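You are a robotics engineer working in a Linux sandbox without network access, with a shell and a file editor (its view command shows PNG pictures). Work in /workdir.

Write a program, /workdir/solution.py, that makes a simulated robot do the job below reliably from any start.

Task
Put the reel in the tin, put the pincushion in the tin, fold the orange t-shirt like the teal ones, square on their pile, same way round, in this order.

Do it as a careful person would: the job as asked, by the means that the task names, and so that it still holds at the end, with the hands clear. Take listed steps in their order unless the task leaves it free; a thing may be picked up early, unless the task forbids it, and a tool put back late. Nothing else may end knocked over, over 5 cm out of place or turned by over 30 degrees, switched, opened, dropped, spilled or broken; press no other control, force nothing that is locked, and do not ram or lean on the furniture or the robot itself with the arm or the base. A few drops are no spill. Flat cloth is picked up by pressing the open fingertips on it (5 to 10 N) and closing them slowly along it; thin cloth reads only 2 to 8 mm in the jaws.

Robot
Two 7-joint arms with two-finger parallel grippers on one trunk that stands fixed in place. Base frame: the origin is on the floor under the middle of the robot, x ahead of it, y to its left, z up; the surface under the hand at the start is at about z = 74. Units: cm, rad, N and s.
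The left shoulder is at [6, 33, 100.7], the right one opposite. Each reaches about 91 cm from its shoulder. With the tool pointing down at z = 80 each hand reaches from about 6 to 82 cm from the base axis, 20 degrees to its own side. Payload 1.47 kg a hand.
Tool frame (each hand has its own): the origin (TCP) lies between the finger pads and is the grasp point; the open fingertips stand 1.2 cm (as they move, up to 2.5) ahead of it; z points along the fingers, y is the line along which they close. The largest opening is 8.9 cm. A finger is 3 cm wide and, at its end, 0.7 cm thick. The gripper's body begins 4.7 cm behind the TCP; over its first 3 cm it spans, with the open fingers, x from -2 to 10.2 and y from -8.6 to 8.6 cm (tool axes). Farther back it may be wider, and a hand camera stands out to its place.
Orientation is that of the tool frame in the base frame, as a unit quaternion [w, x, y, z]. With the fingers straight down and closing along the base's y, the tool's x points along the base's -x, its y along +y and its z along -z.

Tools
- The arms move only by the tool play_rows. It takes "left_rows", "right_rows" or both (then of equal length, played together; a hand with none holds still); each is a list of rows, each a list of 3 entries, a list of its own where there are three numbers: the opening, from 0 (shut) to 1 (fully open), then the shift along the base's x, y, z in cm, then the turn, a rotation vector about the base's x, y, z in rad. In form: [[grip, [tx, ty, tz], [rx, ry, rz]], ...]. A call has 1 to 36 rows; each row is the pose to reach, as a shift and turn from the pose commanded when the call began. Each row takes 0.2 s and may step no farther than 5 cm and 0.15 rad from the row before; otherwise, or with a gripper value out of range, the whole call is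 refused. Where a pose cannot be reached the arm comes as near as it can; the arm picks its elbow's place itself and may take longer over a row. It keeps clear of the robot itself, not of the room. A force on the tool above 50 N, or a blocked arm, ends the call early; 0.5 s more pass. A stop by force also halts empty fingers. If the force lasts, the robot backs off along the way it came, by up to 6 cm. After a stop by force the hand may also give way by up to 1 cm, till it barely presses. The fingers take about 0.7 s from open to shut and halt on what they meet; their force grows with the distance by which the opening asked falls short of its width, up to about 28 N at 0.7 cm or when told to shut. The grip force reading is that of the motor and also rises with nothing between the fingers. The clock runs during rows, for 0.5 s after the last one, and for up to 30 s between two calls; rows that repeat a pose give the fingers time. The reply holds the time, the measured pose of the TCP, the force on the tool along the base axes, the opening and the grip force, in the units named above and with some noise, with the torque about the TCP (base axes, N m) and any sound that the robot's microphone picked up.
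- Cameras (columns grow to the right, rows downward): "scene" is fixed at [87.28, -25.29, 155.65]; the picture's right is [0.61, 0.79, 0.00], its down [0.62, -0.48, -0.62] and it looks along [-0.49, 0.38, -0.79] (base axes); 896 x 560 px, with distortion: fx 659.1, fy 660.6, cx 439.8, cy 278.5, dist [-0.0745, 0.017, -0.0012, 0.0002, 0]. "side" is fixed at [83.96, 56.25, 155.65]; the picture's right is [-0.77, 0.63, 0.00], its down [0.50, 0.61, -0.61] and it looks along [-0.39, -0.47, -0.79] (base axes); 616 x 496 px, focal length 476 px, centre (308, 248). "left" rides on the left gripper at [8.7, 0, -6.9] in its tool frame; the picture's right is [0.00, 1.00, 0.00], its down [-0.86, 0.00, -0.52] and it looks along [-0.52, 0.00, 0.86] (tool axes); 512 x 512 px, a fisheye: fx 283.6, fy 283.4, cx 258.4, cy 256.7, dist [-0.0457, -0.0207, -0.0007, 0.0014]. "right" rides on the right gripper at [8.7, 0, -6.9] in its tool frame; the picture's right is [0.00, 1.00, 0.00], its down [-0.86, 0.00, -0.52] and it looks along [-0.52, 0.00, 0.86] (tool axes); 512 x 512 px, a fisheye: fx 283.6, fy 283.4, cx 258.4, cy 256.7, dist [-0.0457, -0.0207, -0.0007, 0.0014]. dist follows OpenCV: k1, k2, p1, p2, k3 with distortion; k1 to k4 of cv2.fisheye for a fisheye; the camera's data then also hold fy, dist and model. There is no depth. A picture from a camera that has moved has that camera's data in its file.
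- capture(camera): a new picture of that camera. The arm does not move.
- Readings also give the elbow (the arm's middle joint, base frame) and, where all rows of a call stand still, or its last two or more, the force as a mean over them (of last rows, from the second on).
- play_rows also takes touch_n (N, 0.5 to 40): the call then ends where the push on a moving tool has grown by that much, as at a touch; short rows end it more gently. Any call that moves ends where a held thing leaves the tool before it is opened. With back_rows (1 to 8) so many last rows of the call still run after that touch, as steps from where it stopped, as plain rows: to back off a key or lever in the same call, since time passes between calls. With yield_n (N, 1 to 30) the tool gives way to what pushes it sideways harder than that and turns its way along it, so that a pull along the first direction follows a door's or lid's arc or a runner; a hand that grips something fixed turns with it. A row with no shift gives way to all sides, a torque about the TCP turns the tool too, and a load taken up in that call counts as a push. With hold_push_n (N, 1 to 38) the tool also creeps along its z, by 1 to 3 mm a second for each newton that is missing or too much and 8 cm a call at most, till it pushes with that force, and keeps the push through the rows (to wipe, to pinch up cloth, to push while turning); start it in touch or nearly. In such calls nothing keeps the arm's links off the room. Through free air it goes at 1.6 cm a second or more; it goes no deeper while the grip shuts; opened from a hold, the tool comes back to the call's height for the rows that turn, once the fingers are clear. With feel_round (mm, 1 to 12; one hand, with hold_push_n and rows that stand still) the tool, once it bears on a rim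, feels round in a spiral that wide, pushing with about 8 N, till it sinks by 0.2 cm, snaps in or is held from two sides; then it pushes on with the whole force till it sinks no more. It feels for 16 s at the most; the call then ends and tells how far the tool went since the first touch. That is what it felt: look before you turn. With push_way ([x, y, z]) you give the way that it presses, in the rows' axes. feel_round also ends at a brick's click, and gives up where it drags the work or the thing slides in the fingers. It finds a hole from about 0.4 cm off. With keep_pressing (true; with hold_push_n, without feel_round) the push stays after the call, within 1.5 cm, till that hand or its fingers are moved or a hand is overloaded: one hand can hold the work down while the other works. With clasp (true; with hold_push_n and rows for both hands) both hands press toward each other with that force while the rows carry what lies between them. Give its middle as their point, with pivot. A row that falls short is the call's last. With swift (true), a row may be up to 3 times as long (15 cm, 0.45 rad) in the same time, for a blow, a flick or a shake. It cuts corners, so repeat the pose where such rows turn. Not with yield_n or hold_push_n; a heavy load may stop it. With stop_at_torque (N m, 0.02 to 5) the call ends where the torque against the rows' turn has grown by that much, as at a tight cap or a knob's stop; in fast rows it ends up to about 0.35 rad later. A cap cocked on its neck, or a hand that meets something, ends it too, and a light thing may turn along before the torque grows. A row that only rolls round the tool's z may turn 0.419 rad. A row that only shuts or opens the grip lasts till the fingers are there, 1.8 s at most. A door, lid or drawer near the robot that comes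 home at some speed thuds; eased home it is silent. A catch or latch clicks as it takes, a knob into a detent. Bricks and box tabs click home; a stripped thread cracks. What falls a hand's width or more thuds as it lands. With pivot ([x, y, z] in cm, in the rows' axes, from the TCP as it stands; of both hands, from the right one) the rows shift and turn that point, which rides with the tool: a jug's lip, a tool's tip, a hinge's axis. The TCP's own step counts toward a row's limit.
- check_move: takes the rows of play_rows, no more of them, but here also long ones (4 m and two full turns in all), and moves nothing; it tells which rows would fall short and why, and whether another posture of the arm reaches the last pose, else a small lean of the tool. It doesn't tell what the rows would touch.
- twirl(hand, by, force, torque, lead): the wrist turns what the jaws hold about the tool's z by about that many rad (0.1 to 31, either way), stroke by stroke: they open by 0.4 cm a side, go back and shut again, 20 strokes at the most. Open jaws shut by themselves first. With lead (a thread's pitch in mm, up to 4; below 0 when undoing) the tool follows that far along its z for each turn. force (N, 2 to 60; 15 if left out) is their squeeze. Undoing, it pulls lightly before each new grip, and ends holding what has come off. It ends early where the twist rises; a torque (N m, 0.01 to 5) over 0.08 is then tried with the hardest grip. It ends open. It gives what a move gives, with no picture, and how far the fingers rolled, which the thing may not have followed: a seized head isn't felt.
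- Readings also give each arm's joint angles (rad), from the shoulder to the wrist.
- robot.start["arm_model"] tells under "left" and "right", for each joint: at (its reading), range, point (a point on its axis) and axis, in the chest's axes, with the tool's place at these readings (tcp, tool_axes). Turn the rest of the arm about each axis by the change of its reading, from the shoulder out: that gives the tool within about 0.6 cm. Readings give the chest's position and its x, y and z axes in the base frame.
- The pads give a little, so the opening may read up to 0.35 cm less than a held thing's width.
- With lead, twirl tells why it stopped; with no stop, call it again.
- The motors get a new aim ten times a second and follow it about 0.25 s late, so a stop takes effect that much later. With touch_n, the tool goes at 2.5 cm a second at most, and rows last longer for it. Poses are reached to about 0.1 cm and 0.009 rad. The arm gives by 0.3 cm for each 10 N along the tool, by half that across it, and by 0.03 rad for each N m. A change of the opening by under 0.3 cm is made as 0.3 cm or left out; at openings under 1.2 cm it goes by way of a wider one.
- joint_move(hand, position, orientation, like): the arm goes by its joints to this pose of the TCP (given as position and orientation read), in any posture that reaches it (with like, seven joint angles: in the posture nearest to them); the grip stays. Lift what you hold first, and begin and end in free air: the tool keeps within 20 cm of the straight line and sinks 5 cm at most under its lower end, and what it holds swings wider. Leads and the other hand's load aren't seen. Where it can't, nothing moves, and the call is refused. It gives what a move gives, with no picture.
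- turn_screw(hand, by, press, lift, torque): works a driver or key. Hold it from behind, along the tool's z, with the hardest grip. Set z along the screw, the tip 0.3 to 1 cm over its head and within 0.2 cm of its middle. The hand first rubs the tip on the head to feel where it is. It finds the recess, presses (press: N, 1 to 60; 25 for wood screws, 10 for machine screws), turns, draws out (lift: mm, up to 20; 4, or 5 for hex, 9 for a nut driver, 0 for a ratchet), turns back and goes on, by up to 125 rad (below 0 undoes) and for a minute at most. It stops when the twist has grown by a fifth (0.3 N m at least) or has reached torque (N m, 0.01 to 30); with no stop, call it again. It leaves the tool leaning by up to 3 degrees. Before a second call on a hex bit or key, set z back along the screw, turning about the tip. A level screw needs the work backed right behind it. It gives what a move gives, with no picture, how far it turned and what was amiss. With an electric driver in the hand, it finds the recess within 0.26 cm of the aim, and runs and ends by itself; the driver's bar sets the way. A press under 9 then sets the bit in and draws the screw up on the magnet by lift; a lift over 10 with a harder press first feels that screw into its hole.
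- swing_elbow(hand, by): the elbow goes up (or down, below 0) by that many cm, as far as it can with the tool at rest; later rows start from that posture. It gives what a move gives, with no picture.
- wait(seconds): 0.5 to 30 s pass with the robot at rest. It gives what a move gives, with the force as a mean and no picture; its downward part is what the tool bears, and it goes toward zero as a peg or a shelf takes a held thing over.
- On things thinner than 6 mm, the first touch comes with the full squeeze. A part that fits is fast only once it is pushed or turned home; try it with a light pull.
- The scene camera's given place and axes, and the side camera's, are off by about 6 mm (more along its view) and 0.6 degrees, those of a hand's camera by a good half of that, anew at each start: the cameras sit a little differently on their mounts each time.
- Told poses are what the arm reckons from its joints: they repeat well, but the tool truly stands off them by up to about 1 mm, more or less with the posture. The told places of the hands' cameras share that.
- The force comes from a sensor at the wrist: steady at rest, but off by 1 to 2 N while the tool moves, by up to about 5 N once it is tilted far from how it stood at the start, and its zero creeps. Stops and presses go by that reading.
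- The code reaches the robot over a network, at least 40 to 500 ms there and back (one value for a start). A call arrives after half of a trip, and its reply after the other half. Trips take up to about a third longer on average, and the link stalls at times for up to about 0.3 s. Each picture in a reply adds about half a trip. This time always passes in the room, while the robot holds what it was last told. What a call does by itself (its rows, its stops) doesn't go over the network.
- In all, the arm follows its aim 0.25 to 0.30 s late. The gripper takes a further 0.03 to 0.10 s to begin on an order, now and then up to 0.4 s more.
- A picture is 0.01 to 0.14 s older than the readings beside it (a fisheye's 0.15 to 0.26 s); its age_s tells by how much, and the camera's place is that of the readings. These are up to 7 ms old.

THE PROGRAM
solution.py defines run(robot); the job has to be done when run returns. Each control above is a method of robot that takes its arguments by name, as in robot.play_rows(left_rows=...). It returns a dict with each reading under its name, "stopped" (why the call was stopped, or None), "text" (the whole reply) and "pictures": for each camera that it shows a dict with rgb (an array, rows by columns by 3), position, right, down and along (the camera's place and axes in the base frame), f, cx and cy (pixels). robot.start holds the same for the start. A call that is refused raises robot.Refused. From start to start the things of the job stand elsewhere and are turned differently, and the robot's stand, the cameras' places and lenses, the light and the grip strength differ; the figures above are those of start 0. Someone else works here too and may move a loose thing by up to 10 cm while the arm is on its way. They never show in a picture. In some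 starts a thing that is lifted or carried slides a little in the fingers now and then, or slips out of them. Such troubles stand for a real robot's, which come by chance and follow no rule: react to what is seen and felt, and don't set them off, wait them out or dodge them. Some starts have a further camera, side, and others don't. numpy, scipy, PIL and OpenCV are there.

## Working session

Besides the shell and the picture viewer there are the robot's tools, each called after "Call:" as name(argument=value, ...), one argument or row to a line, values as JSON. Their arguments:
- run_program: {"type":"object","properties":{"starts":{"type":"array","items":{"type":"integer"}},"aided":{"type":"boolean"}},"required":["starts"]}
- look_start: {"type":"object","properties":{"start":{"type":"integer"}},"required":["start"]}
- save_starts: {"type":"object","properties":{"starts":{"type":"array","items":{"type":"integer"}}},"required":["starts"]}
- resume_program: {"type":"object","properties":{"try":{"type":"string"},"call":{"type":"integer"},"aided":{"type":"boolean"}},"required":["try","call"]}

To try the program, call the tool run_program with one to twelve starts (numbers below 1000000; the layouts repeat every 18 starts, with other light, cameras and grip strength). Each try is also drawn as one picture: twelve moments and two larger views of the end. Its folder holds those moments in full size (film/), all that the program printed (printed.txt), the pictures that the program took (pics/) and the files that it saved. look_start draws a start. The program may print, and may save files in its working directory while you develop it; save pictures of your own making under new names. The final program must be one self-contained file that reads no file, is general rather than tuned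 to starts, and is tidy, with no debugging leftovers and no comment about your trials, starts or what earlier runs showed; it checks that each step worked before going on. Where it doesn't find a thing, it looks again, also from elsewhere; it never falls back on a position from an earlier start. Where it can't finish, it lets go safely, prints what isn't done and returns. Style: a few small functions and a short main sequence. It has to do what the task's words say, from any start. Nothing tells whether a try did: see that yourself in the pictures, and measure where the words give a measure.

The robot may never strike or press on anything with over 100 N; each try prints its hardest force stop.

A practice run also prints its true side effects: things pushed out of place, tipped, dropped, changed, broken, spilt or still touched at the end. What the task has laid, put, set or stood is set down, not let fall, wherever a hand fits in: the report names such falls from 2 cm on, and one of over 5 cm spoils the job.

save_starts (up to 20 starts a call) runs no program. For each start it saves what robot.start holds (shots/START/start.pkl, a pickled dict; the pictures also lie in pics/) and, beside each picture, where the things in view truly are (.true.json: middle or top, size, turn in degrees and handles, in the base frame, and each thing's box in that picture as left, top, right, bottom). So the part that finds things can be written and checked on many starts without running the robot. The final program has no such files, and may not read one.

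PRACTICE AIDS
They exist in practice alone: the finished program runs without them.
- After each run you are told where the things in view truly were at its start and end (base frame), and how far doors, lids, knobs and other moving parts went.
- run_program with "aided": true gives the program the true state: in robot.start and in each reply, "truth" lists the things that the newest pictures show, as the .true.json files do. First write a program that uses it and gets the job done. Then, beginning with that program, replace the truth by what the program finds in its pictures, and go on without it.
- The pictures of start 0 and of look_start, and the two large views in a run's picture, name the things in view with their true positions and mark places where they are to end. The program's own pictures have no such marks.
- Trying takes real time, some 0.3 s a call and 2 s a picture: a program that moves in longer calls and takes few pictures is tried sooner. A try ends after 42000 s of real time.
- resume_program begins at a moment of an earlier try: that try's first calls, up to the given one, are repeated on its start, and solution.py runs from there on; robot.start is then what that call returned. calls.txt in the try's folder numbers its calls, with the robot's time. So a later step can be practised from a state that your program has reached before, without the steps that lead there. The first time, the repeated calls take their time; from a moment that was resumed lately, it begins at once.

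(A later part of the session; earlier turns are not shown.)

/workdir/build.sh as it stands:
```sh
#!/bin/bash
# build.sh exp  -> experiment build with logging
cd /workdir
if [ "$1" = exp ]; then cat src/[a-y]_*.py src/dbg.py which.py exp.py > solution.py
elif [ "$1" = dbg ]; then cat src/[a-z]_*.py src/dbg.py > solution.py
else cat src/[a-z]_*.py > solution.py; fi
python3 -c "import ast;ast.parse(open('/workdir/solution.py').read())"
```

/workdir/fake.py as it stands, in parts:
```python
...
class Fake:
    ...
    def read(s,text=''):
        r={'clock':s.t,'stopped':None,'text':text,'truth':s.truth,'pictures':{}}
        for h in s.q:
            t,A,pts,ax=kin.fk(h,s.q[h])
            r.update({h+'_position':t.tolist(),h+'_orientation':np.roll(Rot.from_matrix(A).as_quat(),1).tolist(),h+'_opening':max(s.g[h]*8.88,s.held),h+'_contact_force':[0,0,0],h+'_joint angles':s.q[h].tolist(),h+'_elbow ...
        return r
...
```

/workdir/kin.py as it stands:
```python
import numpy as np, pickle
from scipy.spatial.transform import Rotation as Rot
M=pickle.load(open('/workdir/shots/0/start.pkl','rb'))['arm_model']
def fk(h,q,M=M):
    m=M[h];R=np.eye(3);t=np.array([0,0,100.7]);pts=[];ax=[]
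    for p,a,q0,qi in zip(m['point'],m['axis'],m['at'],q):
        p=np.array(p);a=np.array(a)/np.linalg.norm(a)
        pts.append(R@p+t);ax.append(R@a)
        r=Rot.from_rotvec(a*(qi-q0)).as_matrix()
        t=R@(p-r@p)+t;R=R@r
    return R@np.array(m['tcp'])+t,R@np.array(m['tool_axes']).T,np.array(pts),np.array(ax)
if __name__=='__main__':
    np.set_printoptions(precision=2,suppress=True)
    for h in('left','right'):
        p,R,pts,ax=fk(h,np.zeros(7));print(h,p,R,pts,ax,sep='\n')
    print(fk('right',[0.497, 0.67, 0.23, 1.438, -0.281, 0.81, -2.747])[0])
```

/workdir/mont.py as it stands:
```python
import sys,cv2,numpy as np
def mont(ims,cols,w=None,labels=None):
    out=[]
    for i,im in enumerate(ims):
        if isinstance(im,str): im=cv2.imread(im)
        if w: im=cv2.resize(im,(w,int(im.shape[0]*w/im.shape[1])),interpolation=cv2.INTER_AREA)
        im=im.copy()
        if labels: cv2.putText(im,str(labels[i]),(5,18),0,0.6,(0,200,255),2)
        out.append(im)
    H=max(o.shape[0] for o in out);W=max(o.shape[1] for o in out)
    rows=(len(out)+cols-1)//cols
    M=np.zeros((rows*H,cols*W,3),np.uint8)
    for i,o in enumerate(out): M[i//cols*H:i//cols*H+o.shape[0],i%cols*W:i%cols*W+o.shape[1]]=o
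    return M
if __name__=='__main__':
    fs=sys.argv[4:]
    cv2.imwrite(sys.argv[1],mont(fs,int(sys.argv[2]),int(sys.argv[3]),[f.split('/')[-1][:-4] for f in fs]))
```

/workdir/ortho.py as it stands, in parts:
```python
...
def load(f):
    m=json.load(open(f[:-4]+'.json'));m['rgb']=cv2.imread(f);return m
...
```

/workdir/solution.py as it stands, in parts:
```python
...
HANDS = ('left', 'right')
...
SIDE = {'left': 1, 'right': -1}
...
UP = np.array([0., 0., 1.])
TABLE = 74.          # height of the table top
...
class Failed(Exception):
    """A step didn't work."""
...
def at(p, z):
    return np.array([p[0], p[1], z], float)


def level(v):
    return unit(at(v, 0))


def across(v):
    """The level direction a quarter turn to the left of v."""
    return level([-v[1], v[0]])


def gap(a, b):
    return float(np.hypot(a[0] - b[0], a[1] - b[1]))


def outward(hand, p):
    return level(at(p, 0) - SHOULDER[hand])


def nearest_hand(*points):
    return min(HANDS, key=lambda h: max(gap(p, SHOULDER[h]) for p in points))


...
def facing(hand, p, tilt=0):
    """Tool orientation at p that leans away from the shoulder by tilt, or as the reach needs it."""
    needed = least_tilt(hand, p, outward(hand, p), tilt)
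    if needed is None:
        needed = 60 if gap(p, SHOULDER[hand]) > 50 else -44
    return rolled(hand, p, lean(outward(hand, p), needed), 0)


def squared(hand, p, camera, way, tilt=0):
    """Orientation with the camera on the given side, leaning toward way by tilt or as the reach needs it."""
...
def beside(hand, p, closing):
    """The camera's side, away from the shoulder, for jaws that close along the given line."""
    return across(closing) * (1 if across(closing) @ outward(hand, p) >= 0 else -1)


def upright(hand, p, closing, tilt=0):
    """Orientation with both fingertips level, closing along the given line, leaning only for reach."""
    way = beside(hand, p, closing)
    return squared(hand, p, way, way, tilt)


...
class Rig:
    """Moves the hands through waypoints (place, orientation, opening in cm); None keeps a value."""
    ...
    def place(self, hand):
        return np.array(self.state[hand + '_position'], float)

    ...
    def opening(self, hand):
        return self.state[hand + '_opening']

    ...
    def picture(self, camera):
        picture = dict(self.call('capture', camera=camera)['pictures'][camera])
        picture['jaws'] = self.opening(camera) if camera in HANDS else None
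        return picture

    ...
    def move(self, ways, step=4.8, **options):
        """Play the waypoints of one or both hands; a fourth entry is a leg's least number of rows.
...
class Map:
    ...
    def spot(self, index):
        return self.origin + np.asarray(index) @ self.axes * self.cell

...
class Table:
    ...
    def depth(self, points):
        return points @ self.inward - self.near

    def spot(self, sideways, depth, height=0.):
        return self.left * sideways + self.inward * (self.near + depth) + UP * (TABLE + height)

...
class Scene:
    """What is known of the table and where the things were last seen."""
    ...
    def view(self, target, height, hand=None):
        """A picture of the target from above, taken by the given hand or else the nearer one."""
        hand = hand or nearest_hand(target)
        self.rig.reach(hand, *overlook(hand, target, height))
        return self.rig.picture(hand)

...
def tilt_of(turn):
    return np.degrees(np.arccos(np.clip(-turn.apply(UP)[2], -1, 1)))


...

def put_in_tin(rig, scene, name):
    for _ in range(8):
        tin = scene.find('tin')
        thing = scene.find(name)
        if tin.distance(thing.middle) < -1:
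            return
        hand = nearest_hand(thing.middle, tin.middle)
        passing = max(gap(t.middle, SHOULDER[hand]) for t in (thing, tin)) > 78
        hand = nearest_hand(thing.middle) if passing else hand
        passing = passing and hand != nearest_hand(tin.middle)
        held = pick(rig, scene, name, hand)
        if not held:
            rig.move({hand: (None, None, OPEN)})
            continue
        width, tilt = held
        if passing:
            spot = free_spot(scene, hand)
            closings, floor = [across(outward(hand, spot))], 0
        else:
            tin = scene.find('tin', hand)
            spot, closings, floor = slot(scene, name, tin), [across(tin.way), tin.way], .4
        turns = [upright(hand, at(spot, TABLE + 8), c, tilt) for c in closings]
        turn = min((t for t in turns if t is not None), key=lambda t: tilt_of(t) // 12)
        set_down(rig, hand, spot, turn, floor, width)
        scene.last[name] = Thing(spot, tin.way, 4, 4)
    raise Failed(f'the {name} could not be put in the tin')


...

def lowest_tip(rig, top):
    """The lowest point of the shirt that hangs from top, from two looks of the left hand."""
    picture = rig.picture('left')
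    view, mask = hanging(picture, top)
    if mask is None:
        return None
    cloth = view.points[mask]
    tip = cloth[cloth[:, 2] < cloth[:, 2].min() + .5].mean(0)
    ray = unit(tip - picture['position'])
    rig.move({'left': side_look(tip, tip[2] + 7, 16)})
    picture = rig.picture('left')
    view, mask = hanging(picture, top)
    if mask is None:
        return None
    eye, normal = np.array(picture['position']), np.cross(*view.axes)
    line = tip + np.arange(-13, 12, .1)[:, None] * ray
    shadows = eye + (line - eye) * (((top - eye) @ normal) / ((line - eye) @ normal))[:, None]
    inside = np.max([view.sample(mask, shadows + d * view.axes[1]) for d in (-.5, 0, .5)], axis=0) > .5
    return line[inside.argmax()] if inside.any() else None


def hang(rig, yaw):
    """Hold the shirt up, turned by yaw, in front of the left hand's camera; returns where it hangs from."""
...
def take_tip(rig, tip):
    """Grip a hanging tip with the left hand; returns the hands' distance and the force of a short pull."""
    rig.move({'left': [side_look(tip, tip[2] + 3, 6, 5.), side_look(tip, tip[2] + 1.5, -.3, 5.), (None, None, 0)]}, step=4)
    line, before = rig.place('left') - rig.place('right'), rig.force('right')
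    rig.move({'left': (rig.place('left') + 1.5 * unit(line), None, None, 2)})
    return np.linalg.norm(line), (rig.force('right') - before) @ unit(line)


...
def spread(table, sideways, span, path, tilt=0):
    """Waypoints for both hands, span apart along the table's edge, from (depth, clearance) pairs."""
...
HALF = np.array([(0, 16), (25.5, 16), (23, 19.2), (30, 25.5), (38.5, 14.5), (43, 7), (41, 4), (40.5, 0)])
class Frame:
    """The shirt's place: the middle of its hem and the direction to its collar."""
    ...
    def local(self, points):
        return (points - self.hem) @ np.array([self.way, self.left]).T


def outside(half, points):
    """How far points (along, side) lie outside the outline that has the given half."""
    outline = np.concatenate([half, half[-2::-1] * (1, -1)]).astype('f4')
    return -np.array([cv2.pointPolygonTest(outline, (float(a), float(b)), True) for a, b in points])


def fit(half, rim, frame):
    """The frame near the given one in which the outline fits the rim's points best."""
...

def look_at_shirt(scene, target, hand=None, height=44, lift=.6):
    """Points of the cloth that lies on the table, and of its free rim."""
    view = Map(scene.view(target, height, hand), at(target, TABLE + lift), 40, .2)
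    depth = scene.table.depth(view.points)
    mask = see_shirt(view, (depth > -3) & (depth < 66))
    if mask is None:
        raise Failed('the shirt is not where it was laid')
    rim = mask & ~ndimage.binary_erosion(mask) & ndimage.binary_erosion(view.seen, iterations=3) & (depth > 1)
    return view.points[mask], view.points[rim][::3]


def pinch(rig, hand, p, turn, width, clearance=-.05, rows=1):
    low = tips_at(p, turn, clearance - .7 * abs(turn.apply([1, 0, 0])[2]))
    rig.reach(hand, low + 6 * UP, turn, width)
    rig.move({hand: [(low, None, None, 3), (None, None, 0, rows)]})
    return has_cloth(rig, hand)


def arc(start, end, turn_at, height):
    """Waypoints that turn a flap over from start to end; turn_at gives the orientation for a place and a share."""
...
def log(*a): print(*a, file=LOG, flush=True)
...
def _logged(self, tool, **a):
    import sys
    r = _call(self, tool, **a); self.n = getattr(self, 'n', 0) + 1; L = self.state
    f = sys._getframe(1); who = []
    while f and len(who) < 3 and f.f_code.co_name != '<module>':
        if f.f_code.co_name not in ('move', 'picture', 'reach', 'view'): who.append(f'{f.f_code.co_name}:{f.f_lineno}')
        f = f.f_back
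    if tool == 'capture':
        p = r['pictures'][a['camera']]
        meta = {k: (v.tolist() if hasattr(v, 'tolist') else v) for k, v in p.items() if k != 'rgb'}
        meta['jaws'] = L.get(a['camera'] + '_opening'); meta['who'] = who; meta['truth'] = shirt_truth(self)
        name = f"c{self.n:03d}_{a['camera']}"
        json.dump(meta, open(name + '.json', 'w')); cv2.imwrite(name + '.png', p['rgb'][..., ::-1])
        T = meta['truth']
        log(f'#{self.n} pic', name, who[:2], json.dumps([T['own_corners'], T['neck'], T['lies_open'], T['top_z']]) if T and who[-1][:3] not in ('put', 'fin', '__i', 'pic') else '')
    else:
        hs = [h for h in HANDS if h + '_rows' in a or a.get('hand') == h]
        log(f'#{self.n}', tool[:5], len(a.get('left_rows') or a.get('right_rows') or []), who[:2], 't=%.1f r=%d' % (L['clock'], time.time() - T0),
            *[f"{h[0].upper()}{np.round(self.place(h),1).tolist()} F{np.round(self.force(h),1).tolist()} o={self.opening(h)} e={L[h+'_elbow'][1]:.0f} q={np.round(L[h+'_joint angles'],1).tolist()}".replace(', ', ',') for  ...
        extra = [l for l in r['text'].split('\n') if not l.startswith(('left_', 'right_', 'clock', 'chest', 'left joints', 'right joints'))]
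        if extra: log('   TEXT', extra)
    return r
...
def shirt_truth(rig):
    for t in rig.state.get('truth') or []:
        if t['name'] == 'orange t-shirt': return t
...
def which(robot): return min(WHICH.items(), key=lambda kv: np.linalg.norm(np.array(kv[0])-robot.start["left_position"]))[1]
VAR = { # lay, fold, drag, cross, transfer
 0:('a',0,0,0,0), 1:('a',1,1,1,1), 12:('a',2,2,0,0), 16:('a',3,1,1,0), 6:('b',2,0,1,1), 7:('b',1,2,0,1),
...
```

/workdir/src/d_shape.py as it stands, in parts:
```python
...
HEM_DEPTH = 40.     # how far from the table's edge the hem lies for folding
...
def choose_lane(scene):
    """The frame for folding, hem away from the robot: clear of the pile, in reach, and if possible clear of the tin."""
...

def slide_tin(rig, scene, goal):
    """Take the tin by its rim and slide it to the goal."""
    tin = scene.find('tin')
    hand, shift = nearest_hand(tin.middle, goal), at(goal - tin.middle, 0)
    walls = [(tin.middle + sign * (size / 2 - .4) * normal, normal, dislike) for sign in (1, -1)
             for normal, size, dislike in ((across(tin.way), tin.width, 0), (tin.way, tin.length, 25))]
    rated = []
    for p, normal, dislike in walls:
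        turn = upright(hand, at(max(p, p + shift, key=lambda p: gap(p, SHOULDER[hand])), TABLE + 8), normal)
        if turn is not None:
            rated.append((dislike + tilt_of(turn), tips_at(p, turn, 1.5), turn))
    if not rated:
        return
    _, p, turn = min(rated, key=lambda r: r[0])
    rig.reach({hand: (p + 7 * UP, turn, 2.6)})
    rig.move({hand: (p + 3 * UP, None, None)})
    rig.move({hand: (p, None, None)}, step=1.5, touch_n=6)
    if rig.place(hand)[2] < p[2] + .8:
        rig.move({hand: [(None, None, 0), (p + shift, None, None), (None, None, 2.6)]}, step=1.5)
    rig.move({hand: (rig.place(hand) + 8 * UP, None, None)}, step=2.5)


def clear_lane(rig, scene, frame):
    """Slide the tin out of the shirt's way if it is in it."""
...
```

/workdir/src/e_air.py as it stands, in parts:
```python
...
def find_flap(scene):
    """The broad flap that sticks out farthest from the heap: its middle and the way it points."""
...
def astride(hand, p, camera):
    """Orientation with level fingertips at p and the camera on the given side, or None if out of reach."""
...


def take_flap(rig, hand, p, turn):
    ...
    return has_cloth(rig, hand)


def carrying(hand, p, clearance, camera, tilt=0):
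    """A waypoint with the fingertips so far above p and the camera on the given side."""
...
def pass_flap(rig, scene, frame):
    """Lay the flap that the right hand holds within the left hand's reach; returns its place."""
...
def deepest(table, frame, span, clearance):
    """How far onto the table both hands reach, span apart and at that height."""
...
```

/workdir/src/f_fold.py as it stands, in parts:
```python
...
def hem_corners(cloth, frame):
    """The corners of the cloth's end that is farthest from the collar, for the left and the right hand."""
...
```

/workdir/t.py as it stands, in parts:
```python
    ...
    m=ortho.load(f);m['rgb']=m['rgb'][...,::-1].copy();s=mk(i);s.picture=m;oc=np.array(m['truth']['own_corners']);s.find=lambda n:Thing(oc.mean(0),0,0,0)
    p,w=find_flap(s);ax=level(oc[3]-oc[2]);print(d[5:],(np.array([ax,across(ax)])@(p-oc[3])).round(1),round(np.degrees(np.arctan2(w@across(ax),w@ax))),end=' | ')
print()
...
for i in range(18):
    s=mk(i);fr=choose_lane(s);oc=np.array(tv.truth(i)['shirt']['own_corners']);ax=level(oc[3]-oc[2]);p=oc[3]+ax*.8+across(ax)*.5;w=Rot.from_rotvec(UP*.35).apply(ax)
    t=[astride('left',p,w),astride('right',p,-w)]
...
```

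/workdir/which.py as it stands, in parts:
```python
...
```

View /workdir/view/m.png

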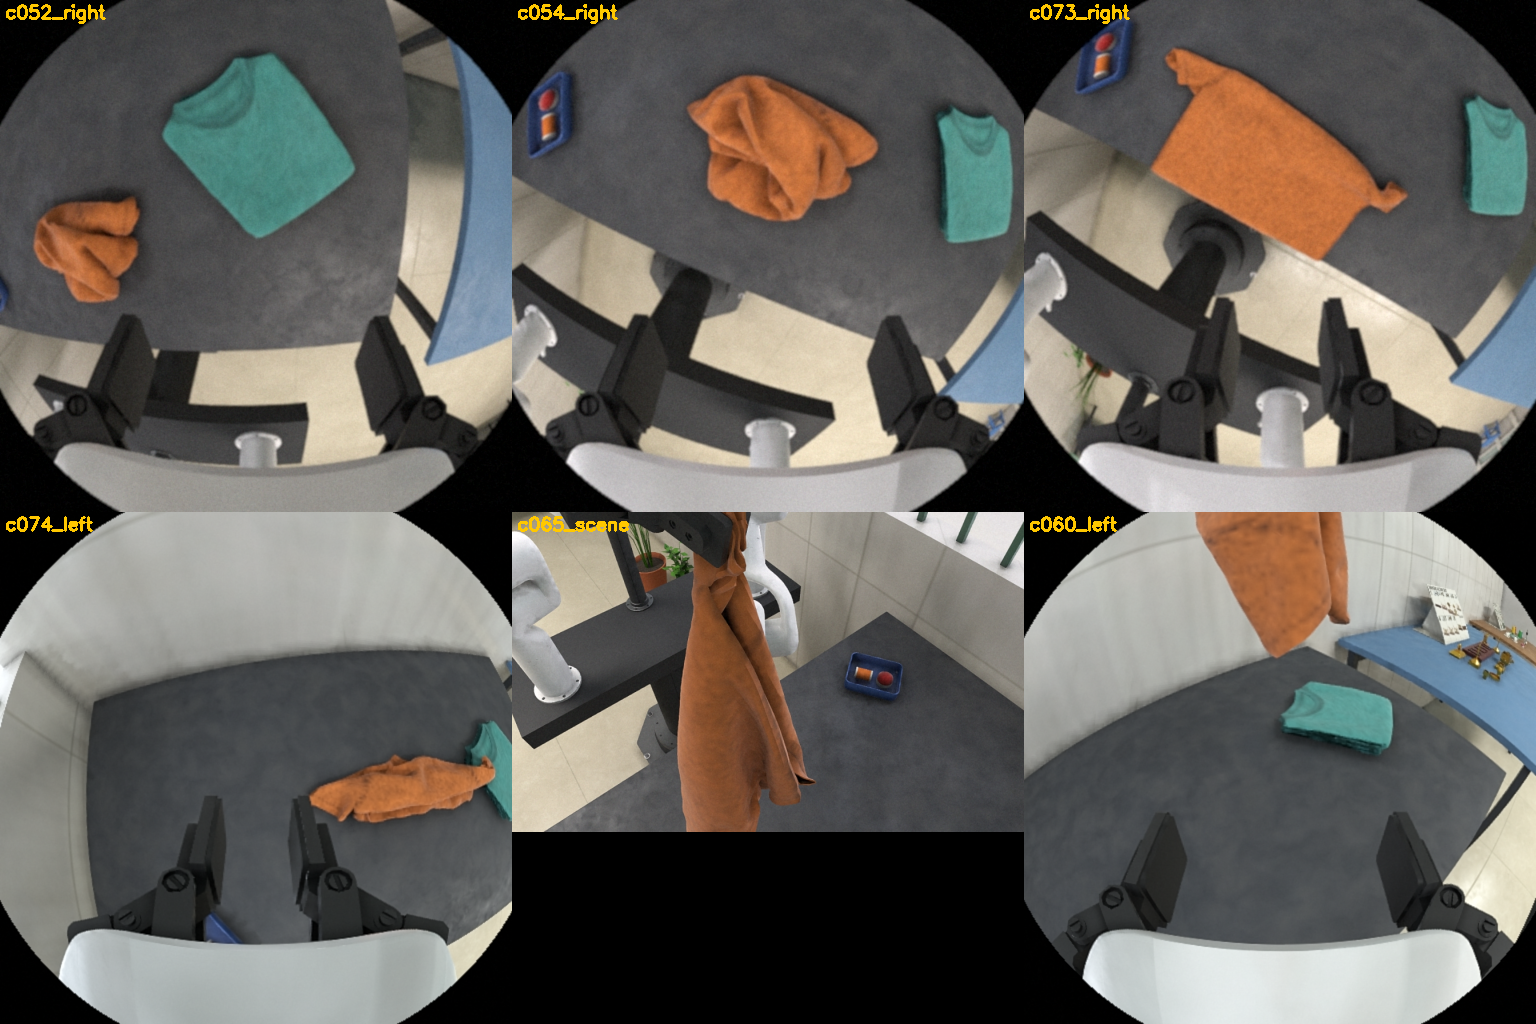

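```bash
cd /workdir; cp exp.py old/exp007b.py; cat > exp.py <<'EOF'
VAR = { # pull, release, order, xf, cross, g
 0:('axial',1,'SHSH',7.6,'H',3.), 1:('corners',2,'SSHH',8.6,'C',3.), 5:('lateral',0,'SHSH',7.6,'H',2.2), 12:('drape',1,'HSHS',8.6,'C',3.),
 15:('axial',2,'SHSH',7.6,'H',2.2), 17:('drape',2,'SSHH',7.6,'H',3.), 6:('corners',1,'SHSH',8.6,'H',2.2), 7:('axial',0,'SSHH',8.6,'C',3.),
 9:('lateral',2,'HSHS',7.6,'H',3.), 16:('axial',1,'SSHH',7.6,'C',2.2), 11:('axial',2,'SHSH',8.6,'H',3.), 14:('lateral',1,'SHSH',7.6,'C',3.)}
def T(rig):
    rig.picture('scene'); t = shirt_truth(rig)
    if t is None:
        for c in ('right','left'):
            rig.picture(c); t = t or shirt_truth(rig)
    return np.array(t['own_corners']), np.array(t['neck'])
def late():
    if time.time()-T0 > 115*60: raise Failed('late')
def run(robot):
    rig = Rig(robot); w = which(robot); V = VAR.get(w, VAR[0]); log('variant', V)
    scene = Scene(rig)
    try: job(rig, scene, V)
    except Failed as e: print(e)
def take_sleeve(rig, scene, lane):
    for _ in range(3):
        p, way = find_flap(scene); log('flap', p.round(1), way.round(2))
        turn = astride('left', p, way)
        if turn is not None and tilt_of(turn) < 50:
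            if take_flap(rig, 'left', p, turn): return 1
        elif take_flap(rig, 'right', p, astride('right', p, -way)):
            p = pass_flap(rig, scene, lane); T(rig)
            if take_flap(rig, 'left', p, astride('left', p, scene.table.inward)): return -1
    raise Failed('no flap')
def grip_point(rig, h): return rig.place(h) + 1.5*rig.turn(h).apply(UP)
def let_go(rig, hands, width, shift):
    rig.move({h: [(None,None,width), (rig.place(h)+UP*8+shift(h), None, None)] for h in hands})
def open_shirt(rig, scene, lane):
    table = scene.table
    side = take_sleeve(rig, scene, lane); camera = np.array([0., side, 0])
    top = hang(rig, camera)
    for k in range(3):
        tip = lowest_tip(rig, top); oc, nk = T(rig)
        log('HANG', 'tip', None if tip is None else (tip-top).round(1), 'corners', (oc-top).round(1).tolist(), 'neck', (nk-top).round(1))
        if np.linalg.norm(oc[3]-top) > 7: raise Failed('not S3')
        if tip is None or np.linalg.norm(tip-oc[2]) > 3:
            a, b = at(oc[2]-oc[1], 0), -outward('right', top); yaw = np.arctan2(np.cross(a,b)[2], a@b); log('WRONG TIP yaw', np.degrees(yaw))
            if abs(yaw) > 1 and k == 0:
                camera = Rot.from_rotvec(UP*np.clip(yaw,-1.3,1.3)*.8).apply(camera); top = hang(rig, camera); continue
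            tip = oc[2]
        ok = take_tip(rig, tip); oc, nk = T(rig); dd = np.linalg.norm(oc-grip_point(rig,'right'), axis=1); log('GRAB', rig.opening('right'), dd.round(1))
        if ok and dd[2] < 5 and dd[1] > 3.5: break
        top = hang(rig, camera)
    else: raise Failed('no sleeve')
    span = np.linalg.norm(grip_point(rig,'left')-grip_point(rig,'right'))
    cameras = {'left': side*table.left, 'right': table.left}
    far = min(deepest(table, lane, span, 40), 36); log('span', span, 'far', far)
    rig.move(spread(table, lane, span, cameras, [(far, 40)]), step=4.5); T(rig)
    rig.move(spread(table, lane, span, cameras, [(far-1, 28), (-3, 14)]), step=4); T(rig)
    rig.move(spread(table, lane, span, cameras, [(1.5, 1)]), step=3); T(rig)
    let_go(rig, HANDS, 3.5, lambda h: table.left*SIDE[h]*2)
def pull_hem(rig, scene, lane, how):
    table = scene.table
    cloth, rim = look_at_shirt(scene, lane.spot(28, 0), height=42); oc, nk = T(rig); c = hem_corners(cloth, lane)
    log('LAID', lane.local(oc).round(1).tolist(), 'neck', lane.local(nk).round(1), nk[2], 'seen', [lane.local(c[h]).round(1).tolist() for h in HANDS])
    if max(gap(c['left'], oc[0]), gap(c['right'], oc[1])) > 2.5: log('CORNERS OFF'); c = {'left': at(oc[0],TABLE), 'right': at(oc[1],TABLE)}
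    now = Frame((c['left']+c['right'])/2, across(c['left']-c['right'])); g = 3.
    if now.way @ lane.way < .7 or gap(c['left'], c['right']) < 20: raise Failed('hem not flat')
    if how in ('corners', 'drape'):
        p = {h: c[h]+now.way*g+now.left*SIDE[h]*2.2 for h in HANDS}; cam = {h: -now.left*SIDE[h] for h in HANDS}
        aims = {h: (p[h], astride(h, p[h], cam[h]), now.way) for h in HANDS}
        if all(a[1] is not None for a in aims.values()):
            if not pinch(rig, aims, g+1.5): log('PINCH MISSED')
            T(rig); span = gap(p['left'], p['right']); cam = {h: table.left*SIDE[h] for h in HANDS}
            d0 = table.depth(p['left']); d = min(deepest(table, lane, span, 1), HEM_DEPTH-g); log('pull to', d)
            if how == 'drape':
                rig.move(spread(table, lane, span, cam, [(d0-3, 10), (-5, 38)]), step=4.5); T(rig)
                rig.move(spread(table, lane, span, cam, [(-5, 20), (4, 7), (14, 1.5), (d, 1)]), step=4)
            else: rig.move(spread(table, lane, span, cam, [(d0+2, 1), (d, 1)]), step=3)
            T(rig); let_go(rig, HANDS, 2.6, lambda h: table.inward*1)
            if d > HEM_DEPTH-g-3: return
            return pull_hem(rig, scene, lane, 'axial')
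    q = now.local(cloth); edge = q[abs(q[:,1]) < 2][:,0].min()
    h = nearest_hand(lane.hem); axial = how != 'lateral'
    p = now.spot(edge+(g if axial else 2.), 0)
    cam = beside(h, p, now.way) if axial else -now.way
    turn = astride(h, p, cam)
    if turn is None: log('NOT UPRIGHT'); axial = False; cam = -now.way; turn = astride(h, p, cam)
    if not pinch(rig, {h: (p, turn, now.way*axial)}, g+1.5 if axial else 4.): log('PINCH MISSED')
    T(rig); goal = lane.spot(g if axial else 2., 0); cam = lane.left*np.sign(cam@now.left) if axial else -lane.way
    rig.move({h: [carrying(h, p+(goal-p)*t, 1 if axial else .5, cam) for t in (.1, .4, .7, 1)]}, step=3); T(rig)
    let_go(rig, [h], 2.6 if axial else 4.4, lambda h: table.inward*1)
def fold_over(rig, frame, along, edge, fold, V):
    late(); g = V[5]; d = -np.sign(edge)*frame.left; w = abs(edge)-fold
    start = frame.spot(along, edge)+g*d; end = frame.spot(along, edge)+d*(2*w-g-1.3); h = nearest_hand(start, end)
    log('FOLD', h, np.round([along, edge, fold], 1))
    def turn_at(p, s): return Rot.from_rotvec(across(d)*np.radians(40*s*(V[1]==2)))*(upright(h,p,d) or facing(h,p))
    for k in range(2):
        if pinch(rig, {h: (start, turn_at(start+6*UP, 0), d)}, g+1.5+k): break
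        log('PINCH MISSED'); start = start+d*1.
    W = arc(start, end, turn_at, 1.9 if V[1]==2 else 1.5); p, R, _ = W[-1]
    rig.move({h: W}, step=3.6); T(rig); W = [(None,None,3.5)]
    if V[1] == 1: W += [(p+d*4+UP*.3,None,None,2), (p+d*4+UP*8,None,None)]
    elif V[1] == 0: W += [(p+UP*8,None,None)]
    else: W += [(p-R.apply(UP)*3+d*2,None,None),(p+d*5+UP*9,None,None)]
    rig.move({h: W}, step=3.6)
def fold_sides(rig, scene, lane, V):
    cloth, rim = look_at_shirt(scene, lane.spot(22, 0)); oc, nk = T(rig)
    frame = fit(HALF, rim, Frame((oc[0]+oc[1])/2, nk-(oc[0]+oc[1])/2))
    res = np.percentile(abs(outside(HALF, frame.local(rim))), [50,80,95])
    log('FLAT', lane.local(frame.hem).round(1), (frame.way@lane.left).round(2), 'corners', frame.local(oc).round(1).tolist(), 'neck', frame.local(nk).round(1), 'res', res.round(1))
    if frame.local(nk)[0] < 34: raise Failed('flap not out')
    for kind, sg in zip(V[2], (-1,1,-1,1) if V[2]=='SSHH' else (-1,-1,1,1)):
        q = frame.local(oc); S = kind == 'S'; a, e = q[(3 if sg<0 else 2) if S else (0 if sg<0 else 1)]
        if e*sg < 11: log('ALREADY IN', kind, a, e); continue
        if S: fold_over(rig, frame, a, e, 9.2+(abs(e)-25.5)/2*0, V)
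        else: fold_over(rig, frame, a+2, e, V[3]-(16-abs(e))/2, V)
        cloth, rim = look_at_shirt(scene, frame.spot(22, 0), nearest_hand(frame.spot(20, sg*6)), height=40); oc, nk = T(rig); log('AFTER', kind, frame.local(oc).round(1).tolist(), oc[:,2], frame.local(nk).round(1))
    return frame, cloth
def fold_across(rig, scene, frame, cloth, V):
    late(); q = frame.local(cloth); mid = [(lambda y:(y.max()+y.min())/2)(q[abs(q[:,0]-a)<2][:,1]) for a in (8,33)]
    way = level(frame.spot(33,mid[1])-frame.spot(8,mid[0])); frame = Frame(frame.spot(8,mid[0])-8*way, way)
    q = frame.local(cloth); frame = Frame(frame.spot(q[abs(q[:,1])<3][:,0].min(),0), way); q = frame.local(cloth)
    log('STRIP', frame.hem.round(1), way.round(2), q[:,0].max(), [np.ptp(q[abs(q[:,0]-a)<1][:,1]).round(1) for a in (3,12,21,30,37)])
    if V[4] == 'H':
        start, end, d = frame.spot(2.2, 0), frame.spot(39-2.2-1, 0), way; h = nearest_hand(start, end)
        def turn_at(p, s): return squared(h, p, -way, -way, 55*min(1,2*s)) or squared(h, p, -way, outward(h,p)) or facing(h,p)
        ok = pinch(rig, {h: (start, turn_at(start+5*UP, 0), 0*UP)}, 6.)
    else:
        start, end, d = frame.spot(35.5, 0), frame.spot(4, 0), -way; h = nearest_hand(start, end); cam = beside(h, start, way)
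        def turn_at(p, s): return squared(h, p, cam, outward(h,p)) or facing(h,p)
        ok = pinch(rig, {h: (start, turn_at(start+5*UP, 0), d)}, 6.)
    log('cross pinch', ok, rig.opening(h)); T(rig)
    W = arc(start, end, turn_at, 2.8); p = W[-1][0]
    rig.move({h: W[:3]}, step=3.6); T(rig)
    rig.move({h: W[3:]}, step=3.6); T(rig)
    rig.move({h: [(None,None,4.),(p+d*4+UP*.3,None,None,2),(p+d*4+UP*9,None,None)]}, step=3.6)
    return frame if V[4] == 'H' else Frame(frame.spot(42,0), -way)
def transfer(rig, scene, frame, V):
    pile = scene.find('pile'); way = frame.way
    h = nearest_hand(frame.spot(20,0), pile.middle+pile.way*11)
    cloth, rim = look_at_shirt(scene, frame.spot(30,0), h, 38, 1.5); T(rig); late()
    q = frame.local(cloth); a0, a1 = q[abs(q[:,1])<4][:,0].min(), q[:,0].max(); y = q[q[:,0]<a0+8][:,1]; Lb = 22.
    log('BUNDLE', a0, a1-a0, np.ptp(q[:,1]), np.ptp(y))
    start = frame.spot(a0+4., (y.max()+y.min())/2); near = pile.middle-pile.way*(Lb/2)
    cam = beside(h, start, way); sg = np.sign(cam@scene.table.left)
    R = upright(h, start+5*UP, way) or squared(h, start+5*UP, cam, outward(h,start))
    ok = pinch(rig, {h: (start, R, way)}, 6.4); log('bundle pinch', ok, rig.opening(h)); T(rig)
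    def over(u, H):
        p = near+pile.way*u
        return carrying(h, p, 4.2+H, across(pile.way)*sg)
    rig.move({h: [(rig.place(h)+UP*5+way,None,None), carrying(h, start+way*Lb*.6, Lb+7, cam)]}, step=3.6); T(rig)
    rig.move({h: [over(Lb+3, Lb+2)]}); T(rig)
    W = [over(Lb+1, Lb-4), over(Lb*.5, Lb*.42), over(3.2, 1.8)]; p = W[-1][0]
    rig.move({h: W}, step=2.8); T(rig)
    rig.move({h: [(None,None,6.),(p-pile.way*2+UP*2,None,None),(p-pile.way*3+UP*10,None,None)]}, step=3)
    scene.view(pile.middle, 36, h); T(rig)
def job(rig, scene, V):
    for n in ('reel', 'pincushion'): put_in_tin(rig, scene, n)
    scene.find('pile'); lane = choose_lane(scene); log('lane', lane.hem.round(1)); clear_lane(rig, scene, lane)
    open_shirt(rig, scene, lane)
    pull_hem(rig, scene, lane, V[0])
    frame, cloth = fold_sides(rig, scene, lane, V)
    frame = fold_across(rig, scene, frame, cloth, V)
    transfer(rig, scene, frame, V)
EOF
cat > dry.py <<'EOF'
import sys,os,pickle,numpy as np
sys.path.insert(0,'/workdir');os.makedirs('/tmp/dry',exist_ok=True);os.chdir('/tmp/dry')
from fake import Fake
import json,glob
L=pickle.load(open('/workdir/layouts.pkl','rb'))
src=open('/workdir/solution.py').read()
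for i in map(int,sys.argv[1:]):
    G={};exec(compile(src,'solution.py','exec'),G);o=L[i];R=Fake(i)
    tb=G['Table'].__new__(G['Table']);tb.inward=o['inward'];tb.near=o['near'];tb.left=G['across'](tb.inward);G['Table']=lambda p:tb
    things={n:G['Thing'](*o[n]) for n in('tin','pile')};G['put_in_tin']=lambda *a:None
    sh=[t for f in glob.glob(f'/workdir/shots/{i}/pics/*.true.json') for t in json.load(open(f))['things'] if t['name'].startswith('orange')][0]
    things['shirt']=G['Thing'](np.array(sh['centre']),tb.inward,20,20)
    def find(s,n,hand=None): s.last.update(things);s.view(things[n].middle,40,hand);return things[n]
    G['Scene'].find=find;G['see']=lambda *a,**k:None
    st=G['slide_tin']
    def slide(rig,scene,goal): st(rig,scene,goal);print('slide',(goal-things['tin'].middle).round(1));things['tin'].middle=goal
    G['slide_tin']=slide
    def ff(scene):
        scene.find('shirt');s=np.array(sh['own_corners'][3]);w=G['level'](s-sh['centre']);return G['at'](s,75)-w*.5,w
    G['find_flap']=ff
    S={'poly':np.array(sh['corners']),'f':None,'top':None};R.paint=lambda:[(S['poly'],(200,100,40))]
    G['lowest_tip0']=G['lowest_tip']
    def lt(rig,top):
        S['top']=top;S['poly']=[top,top+[-5,8,-30],top+[-4,-4,-43],top+[3,-8,-30]];t=G['lowest_tip0'](rig,top)
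        if os.environ.get('V'):print('tip err',(t-S['poly'][2]).round(1))
        return t
    G['lowest_tip']=lt
    la=G['look_at_shirt'];H=G['HALF'];cl=G['choose_lane']
    def choose(scene): S['lane']=cl(scene);return S['lane']
    G['choose_lane']=choose
    def look(scene,target,*a,**k):
        who=sys._getframe(1).f_code.co_name;lane=S['lane'];h=H
        S['f']=G['Frame'](lane.spot(17 if who=='pull_hem' else 0,.5),lane.way+.03*lane.left)
        if who=='fold_sides' and k: h=np.array([(0,9),(43,9.3),(41,0)])
        if who=='transfer':
            h=np.array([(20,9),(42,9.3),(41,0)])
            if sys._getframe(1).f_locals['V'][4]=='C':h=np.array([(0,9),(22,9.3),(21,0)])
        S['poly']=[S['f'].spot(a,b)+[0,0,.6] for a,b in np.concatenate([h,h[-2::-1]*(1,-1)])];return la(scene,target,*a,**k)
    G['look_at_shirt']=look
    def T(rig):
        f=S['f']
        if f is None:
            t=S['top'] if S['top'] is not None else np.zeros(3);return np.array([t+9,t+[7,-5,-43],t+[-4,-4,-43],t]),t
        return np.array([f.spot(0,-16),f.spot(0,16),f.spot(30,25),f.spot(30,-25)]),f.spot(40,0)
    G['T']=T
    G['run'](R);G['LOG'].flush();print('==',i,'t',round(R.t))
    prev=''
    for l in open('log.txt'):
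        if '!!' in l: print(prev[:62],l.strip()[5:170])
        elif l[0]!='#' and 'TEXT' not in l and os.environ.get('V'): print(l.strip())
        prev=l
EOF
./build.sh exp; V=1 python3 dry.py 0 2>&1 | cut -c1-220 | head -60
```

```text
tip err [-0.5 -0.2  0.5]
== 0 t 133
variant ('axial', 1, 'SHSH', 7.6, 'H', 3.0)
lane [81.8 -3.7 74. ]
flap [ 68.9 -14.9  75. ] [ 0.44 -0.9   0.  ]
#13 play_ 28 ['hang:844', 'open_shirt:967'] t=25.0 r=0 L[70.0, ['!! right q3 0.4 q4 2.73 q5 0.4 q6 -0.9 q7 0.3']
HANG tip [ -4.5  -4.2 -42.5] corners [[9.0, 9.0, 9.0], [7.0, -5.0, -43.0], [-4.0, -4.0, -43.0], [0.0, 0.0, 0.0]] neck [0. 0. 0.]
GRAB 0.3 [53.3 10.4  2.  41.7]
span 41.85890185804776 far 36
LAID [[17.5, -15.5], [16.5, 16.5], [46.2, 26.4], [47.7, -23.6]] neck [57.   1.7] 74.0 seen [[17.5, -15.7], [16.5, 16.5]]
FLAT [-0.1  0.4] 0.03 corners [[0.2, -15.9], [0.1, 16.1], [30.1, 25.1], [30.2, -24.9]] neck [40.1  0.2] res [0.1 0.2 0.3]
FOLD left [ 30.2 -24.9   9.2]
AFTER S [[0.2, -15.9], [0.1, 16.1], [30.1, 25.1], [30.2, -24.9]] [74. 74. 74. 74.] [40.1  0.2]
FOLD left [  2.2 -15.9   7.5]
AFTER H [[0.2, -15.9], [0.1, 16.1], [30.1, 25.1], [30.2, -24.9]] [74. 74. 74. 74.] [40.1  0.2]
FOLD right [30.1 25.1  9.2]
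AFTER S [[0.2, -15.9], [0.1, 16.1], [30.1, 25.1], [30.2, -24.9]] [74. 74. 74. 74.] [40.1  0.2]
FOLD right [ 2.1 16.1  7.7]
AFTER H [[0.2, -15.9], [0.1, 16.1], [30.1, 25.1], [30.2, -24.9]] [74. 74. 74. 74.] [40.1  0.2]
STRIP [82.2 -4.2 74. ] [-1.   -0.04  0.  ] 43.240045326564264 [np.float64(18.3), np.float64(18.5), np.float64(18.5), np.float64(18.8), np.float64(18.9)]
cross pinch True 0.3
#62 play_ 9 ['fold_across:1061', 'job:1090'] t=103.9 r=1 R[57. ['!! right q3 1.5 q4 2.27 q5 1.0 q6 -0.3 q7 1.9']
#63 play_ 6 ['fold_across:1062', 'job:1090'] t=105.6 r=1 R[44. ['!! right q3 1.6 q4 2.63 q5 1.0 q6 -0.5 q7 2.0']
#64 play_ 6 ['fold_across:1063', 'job:1090'] t=107.3 r=1 R[40. ['!! right q3 1.7 q4 2.77 q5 0.7 q6 -0.5 q7 2.0']
#65 play_ 10 ['find:13', 'transfer:1066'] t=109.8 r=1 R[70.2,- ['!! right q3 2.3 q4 2.73 q5 0.8 q6 -0.0 q7 1.6']
#66 swing 0 ['raise_elbow:203', 'find:13'] t=110.8 r=1 R[70.2, ['!! swing']
#68 play_ 8 ['look_at_shirt:685', 'look:38'] t=112.9 r=1 R[45. ['!! right q3 1.8 q4 1.99 q5 0.8 q6 1.4 q7 0.6']
#69 swing 0 ['raise_elbow:203', 'look_at_shirt:685'] t=113.9 r ['!! swing']
BUNDLE 20.369942652850515 21.757377322224254 18.43150201583369 17.995337900401466
#71 play_ 10 ['pinch:874', 'transfer:1074'] t=116.4 r=1 R[61.1 ['!! right q3 1.5 q4 1.95 q5 1.5 q6 1.4 q7 0.5']
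#72 swing 0 ['raise_elbow:203', 'pinch:874'] t=117.4 r=1 R[61. ['!! swing']
#73 play_ 3 ['pinch:876', 'transfer:1074'] t=118.5 r=1 R[61.1, ['!! right q3 1.5 q4 1.47 q5 1.7 q6 1.7 q7 0.5']
#74 play_ 4 ['pinch:881', 'transfer:1074'] t=119.8 r=1 R[57.9, ['!! right q3 1.4 q4 1.62 q5 1.7 q6 1.7 q7 0.5']
bundle pinch True 0.3
#75 play_ 10 ['transfer:1078', 'job:1091'] t=122.3 r=1 R[44.7, ['!! right q3 1.4 q4 1.76 q5 1.7 q6 1.8 q7 0.4']
#76 play_ 11 ['transfer:1079', 'job:1091'] t=125.0 r=1 R[87.6, ['!! right q3 0.9 q4 1.69 q5 2.4 q6 1.4 q7 1.7']
#77 play_ 13 ['transfer:1081', 'job:1091'] t=128.1 r=1 R[71.4, ['!! right q3 0.8 q4 1.23 q5 2.4 q6 1.4 q7 1.9']
#78 play_ 5 ['transfer:1082', 'job:1091'] t=129.6 r=1 R[68.9,- ['!! right q3 0.9 q4 1.31 q5 2.2 q6 2.1 q7 1.9']
#79 play_ 16 ['transfer:1083', 'job:1091'] t=133.3 r=1 R[70.2, ['!! right q3 0.8 q4 1.26 q5 2.4 q6 2.2 q7 1.7']
```

```bash
cd /workdir; python3 - <<'EOF'
s=open('exp.py').read()
s=s.replace("def turn_at(p, s): return squared(h, p, -way, -way, 55*min(1,2*s)) or squared(h, p, -way, outward(h,p)) or facing(h,p)",
"def turn_at(p, s): return (s == 0 and squared(h, p, -way, -way)) or squared(h, p, -way, outward(h,p), 15) or facing(h,p)")
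open('exp.py','w').write(s)
EOF
./build.sh exp; python3 dry.py 0 1 5 12 15 17 6 7 9 16 11 14 2>&1 | cut -c1-170 | head -120
```

```text
== 0 t 130
#13 play_ 28 ['hang:844', 'open_shirt:967'] t=25.0 r=0 L[70.0, ['!! right q3 0.4 q4 2.73 q5 0.4 q6 -0.9 q7 0.3']
== 1 t 144
#13 play_ 29 ['hang:844', 'open_shirt:967'] t=21.0 r=0 L[70.0, ['!! right q3 0.3 q4 2.73 q5 0.3 q6 -0.9 q7 0.2']
== 5 t 132
#13 play_ 24 ['hang:844', 'open_shirt:967'] t=19.8 r=0 L[70.0, ['!! right q3 0.3 q4 2.73 q5 0.3 q6 -0.9 q7 0.2']
== 12 t 146
#13 play_ 25 ['hang:844', 'open_shirt:967'] t=25.0 r=0 L[70.0, ['!! right q3 0.4 q4 2.73 q5 0.4 q6 -0.9 q7 0.3']
== 15 t 133
#13 play_ 27 ['hang:844', 'open_shirt:967'] t=20.6 r=0 L[70.0, ['!! right q3 0.3 q4 2.73 q5 0.3 q6 -0.9 q7 0.2']
== 17 t 146
#13 play_ 26 ['hang:844', 'open_shirt:967'] t=19.8 r=0 L[70.0, ['!! right q3 0.3 q4 2.73 q5 0.3 q6 -0.9 q7 0.2']
slide [-0.1 12.   0. ]
== 6 t 152
#22 play_ 27 ['hang:844', 'open_shirt:967'] t=34.1 r=0 L[70.0, ['!! right q3 0.4 q4 2.73 q5 0.4 q6 -0.9 q7 0.3']
slide [4. 4. 0.]
== 7 t 129
#22 play_ 28 ['hang:844', 'open_shirt:967'] t=29.3 r=0 L[70.0, ['!! right q3 0.3 q4 2.73 q5 0.3 q6 -0.9 q7 0.2']
== 9 t 154
#17 play_ 25 ['hang:844', 'open_shirt:967'] t=38.8 r=0 L[70.0, ['!! right q3 0.2 q4 2.74 q5 0.2 q6 -0.9 q7 0.2']
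#39 play_ 6 ['fold_over:1032', 'fold_sides:1043'] t=77.0 r=0 L ['!! left short row 2 0.9 0.01', '!! left short row 3 1.2 0.02', '!! left short row 5 1.9 0.02', '!! left q
#40 play_ 25 ['look_at_shirt:685', 'look:38'] t=82.5 r=1 L[38. ['!! left short row 0 1.6 0.02', '!! left q3 1.0 q4 1.90 q5 0.6 q6 0.7 q7 1.1']
#41 swing 0 ['raise_elbow:203', 'look_at_shirt:685'] t=83.5 r= ['!! swing']
== 16 t 152
#17 play_ 25 ['hang:844', 'open_shirt:967'] t=39.6 r=0 L[70.0, ['!! right q3 0.2 q4 2.74 q5 0.2 q6 -0.9 q7 0.2']
== 11 t 143
#17 play_ 23 ['hang:844', 'open_shirt:967'] t=39.0 r=0 L[70.0, ['!! right q3 0.4 q4 2.72 q5 0.4 q6 -0.9 q7 0.3']
#22 play_ 18 ['open_shirt:984', 'job:1087'] t=45.7 r=0 L[65.0, ['!! right q3 0.8 q4 2.39 q5 0.4 q6 -0.5 q7 1.4']
#38 play_ 11 ['fold_over:1028', 'fold_sides:1042'] t=76.5 r=0  ['!! right q3 0.3 q4 2.74 q5 1.3 q6 0.5 q7 1.0']
#39 play_ 5 ['fold_over:1032', 'fold_sides:1042'] t=78.0 r=0 R ['!! right q3 0.3 q4 2.73 q5 1.3 q6 0.7 q7 0.9']
#68 play_ 6 ['fold_across:1063', 'job:1090'] t=121.5 r=1 R[36. ['!! right q3 0.1 q4 2.74 q5 0.1 q6 0.6 q7 0.8']
slide [4. 4. 0.]
== 14 t 133
#22 play_ 28 ['hang:844', 'open_shirt:967'] t=32.3 r=0 L[70.0, ['!! right q3 0.2 q4 2.73 q5 0.2 q6 -0.9 q7 0.2']
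```

```bash
cd /workdir; python3 -c "
import kin;print(kin.M['left']['range'])"; grep -h "hang" runs/007_start0/log.txt | grep play | cut -c1-330; grep -n "hang:" /tmp/dry/log.txt | cut -c1-330; grep -n "def hang" -B3 -A10 old/*007*.py old/*.py | head -40
```

```text
[[-3.05433, 3.05433], [-2.02458, 2.05949], [-3.05433, 3.05433], [-0.05236, 3.15905], [-3.05433, 3.05433], [-1.65806, 3.10669], [-3.05433, 3.05433]]
#59 play_ 19 ['hang:698', 'job:879'] t=113.0 r=904 L[51.8,-2.0,100.0] F[0.2,-2.5,0.9] o=8.88 e=24 q=[1.0,0.2,-0.4,2.5,-0.0,-0.9,0.1] R[70.0,-15.9,144.8] F[0.0,-0.1,-0.7] o=0.6 e=-31 q=[0.3,0.1,-0.0,1.2,0.0,0.5,-0.0]
39:#22 play_ 28 ['hang:844', 'open_shirt:967'] t=32.3 r=0 L[70.0,16.0,145.0] F[0.0,0.0,0.0] o=0.3 e=30 q=[0.3,0.2,-0.1,1.0,0.0,0.8,1.8] R[51.7,2.0,100.0] F[0.0,0.0,0.0] o=8.88 e=-25 q=[0.8,0.2,-0.2,2.5,-0.0,-0.9,0.1]
old/d_air007.py-35-    return p, facing('left', p, 75), jaws
old/d_air007.py-36-
old/d_air007.py-37-
old/d_air007.py:38:def hanging(picture, top):
old/d_air007.py-39-    """The hanging shirt's outline on the upright plane under top that faces the camera."""
old/d_air007.py-40-    view = Map(picture, top - 42 * UP, 24, .15, rows=-UP, columns=across(top - picture['position']))
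old/d_air007.py-41-    found = view.blobs(view.morph(view.colour('orange'), cv2.MORPH_OPEN, .5), 4)
old/d_air007.py-42-    return view, found[0] if found else None
old/d_air007.py-43-
old/d_air007.py-44-
old/d_air007.py-45-def lowest_tip(rig, top):
old/d_air007.py-46-    """The lowest point of the shirt that hangs from top, from two looks of the left hand."""
old/d_air007.py-47-    picture = rig.picture('left')
old/d_air007.py-48-    view, mask = hanging(picture, top)
--
old/d_air007.py-63-    return line[inside.argmax()] if inside.any() else None
old/d_air007.py-64-
old/d_air007.py-65-
old/d_air007.py:66:def hang(rig, yaw):
old/d_air007.py-67-    """Hold the shirt up, turned by yaw, in front of the left hand's camera; returns where it hangs from."""
old/d_air007.py-68-    here, way = rig.place('right'), Rot.from_rotvec(UP * np.radians(yaw)).apply(outward('right', HANG))
old/d_air007.py-69-    turn = squared('right', HANG, way, way, 75)
old/d_air007.py-70-    rise = (here + 22 * UP - 6 * outward('right', here), None, None) if here[2] < 100 else (None, None, None)
old/d_air007.py-71-    rig.move({'right': [rise, (HANG, turn, None)], 'left': [(None, None, OPEN), side_look(HANG, 100, 23)]})
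old/d_air007.py-72-    return HANG + 2 * turn.apply(UP)
old/d_air007.py-73-
old/d_air007.py-74-
old/d_air007.py-75-def take_tip(rig, tip):
old/d_air007.py-76-    """Grip a hanging tip with the left hand; returns the hands' distance and the force of a short pull."""
--
old/d_air007.py-35-    return p, facing('left', p, 75), jaws
old/d_air007.py-36-
old/d_air007.py-37-
old/d_air007.py:38:def hanging(picture, top):
old/d_air007.py-39-    """The hanging shirt's outline on the upright plane under top that faces the camera."""
old/d_air007.py-40-    view = Map(picture, top - 42 * UP, 24, .15, rows=-UP, columns=across(top - picture['position']))
old/d_air007.py-41-    found = view.blobs(view.morph(view.colour('orange'), cv2.MORPH_OPEN, .5), 4)
old/d_air007.py-42-    return view, found[0] if found else None
old/d_air007.py-43-
old/d_air007.py-44-
```

```bash
cd /workdir; python3 - <<'EOF'
import pickle,numpy as np,json,glob
L=pickle.load(open('layouts.pkl','rb'))
for i in range(18):
    o=L[i];I=o['inward'];l=np.array([-I[1],I[0],0]);f=lambda p:(round(float(np.array(p)@l)),round(float(np.array(p)@I-o['near'])))
    sh=[t for g in glob.glob(f'shots/{i}/pics/*.true.json') for t in json.load(open(g))['things'] if t['name'].startswith('orange')][0]
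    w=np.array(sh['own_corners'][3])-sh['centre']
    print(i,'ang',round(np.degrees(np.arctan2(I[1],I[0]))),'near',o['near'],'tin',f(o['tin'][0]),'pile',f(o['pile'][0]),'pileway',round(np.degrees(np.arctan2(o['pile'][1][1],o['pile'][1][0]))),'heap',f(sh['centre']),'flap az',round(np.degrees(np.arctan2(w[1],w[0]))))
EOF
python3 mont.py view/m.png 3 512 shots/2/pics/000_left.png shots/4/pics/000_left.png shots/11/pics/000_left.png runs/007_start11/c003_left.png runs/007_start2/c003_left.png shots/11/pics/000_scene.png
```

```text
0 ang 0 near 41.75 tin (35, 16) pile (-37, 36) pileway 35 heap (-7, 23) flap az -64
1 ang 0 near 41.75 tin (43, 18) pile (-35, 34) pileway 27 heap (5, 18) flap az -61
2 ang -42 near 47.25 tin (37, 22) pile (-27, 36) pileway -75 heap (10, 25) flap az -93
3 ang 1 near 41.75 tin (59, 23) pile (-2, 32) pileway 20 heap (21, 29) flap az -68
4 ang -44 near 51.75 tin (39, 14) pile (-26, 37) pileway -70 heap (0, 27) flap az -101
5 ang 0 near 46.75 tin (34, 23) pile (-22, 33) pileway 11 heap (12, 29) flap az -24
6 ang 0 near 42.25 tin (16, 11) pile (-36, 35) pileway -10 heap (-9, 26) flap az -60
7 ang 0 near 42.25 tin (47, 13) pile (-17, 27) pileway -20 heap (9, 21) flap az -51
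8 ang 1 near 46.75 tin (57, 15) pile (-4, 30) pileway 34 heap (21, 32) flap az -26
9 ang 0 near 42.25 tin (25, 34) pile (-42, 22) pileway 24 heap (-18, 27) flap az -38
10 ang 0 near 47.75 tin (53, 18) pile (-21, 28) pileway -5 heap (22, 24) flap az -38
11 ang -42 near 46.25 tin (31, 22) pile (-29, 31) pileway -53 heap (2, 26) flap az -98
12 ang 0 near 42.25 tin (36, 18) pile (-31, 32) pileway 29 heap (0, 27) flap az -39
13 ang 0 near 41.75 tin (57, 19) pile (-27, 19) pileway 11 heap (18, 30) flap az -60
14 ang 0 near 42.25 tin (51, 18) pile (-4, 29) pileway 4 heap (22, 27) flap az -56
15 ang 0 near 46.75 tin (36, 29) pile (-27, 20) pileway 34 heap (7, 30) flap az -56
16 ang 0 near 42.25 tin (29, 23) pile (-38, 35) pileway -15 heap (-18, 28) flap az -33
17 ang 0 near 42.25 tin (31, 28) pile (-32, 23) pileway 1 heap (4, 26) flap az -45
```

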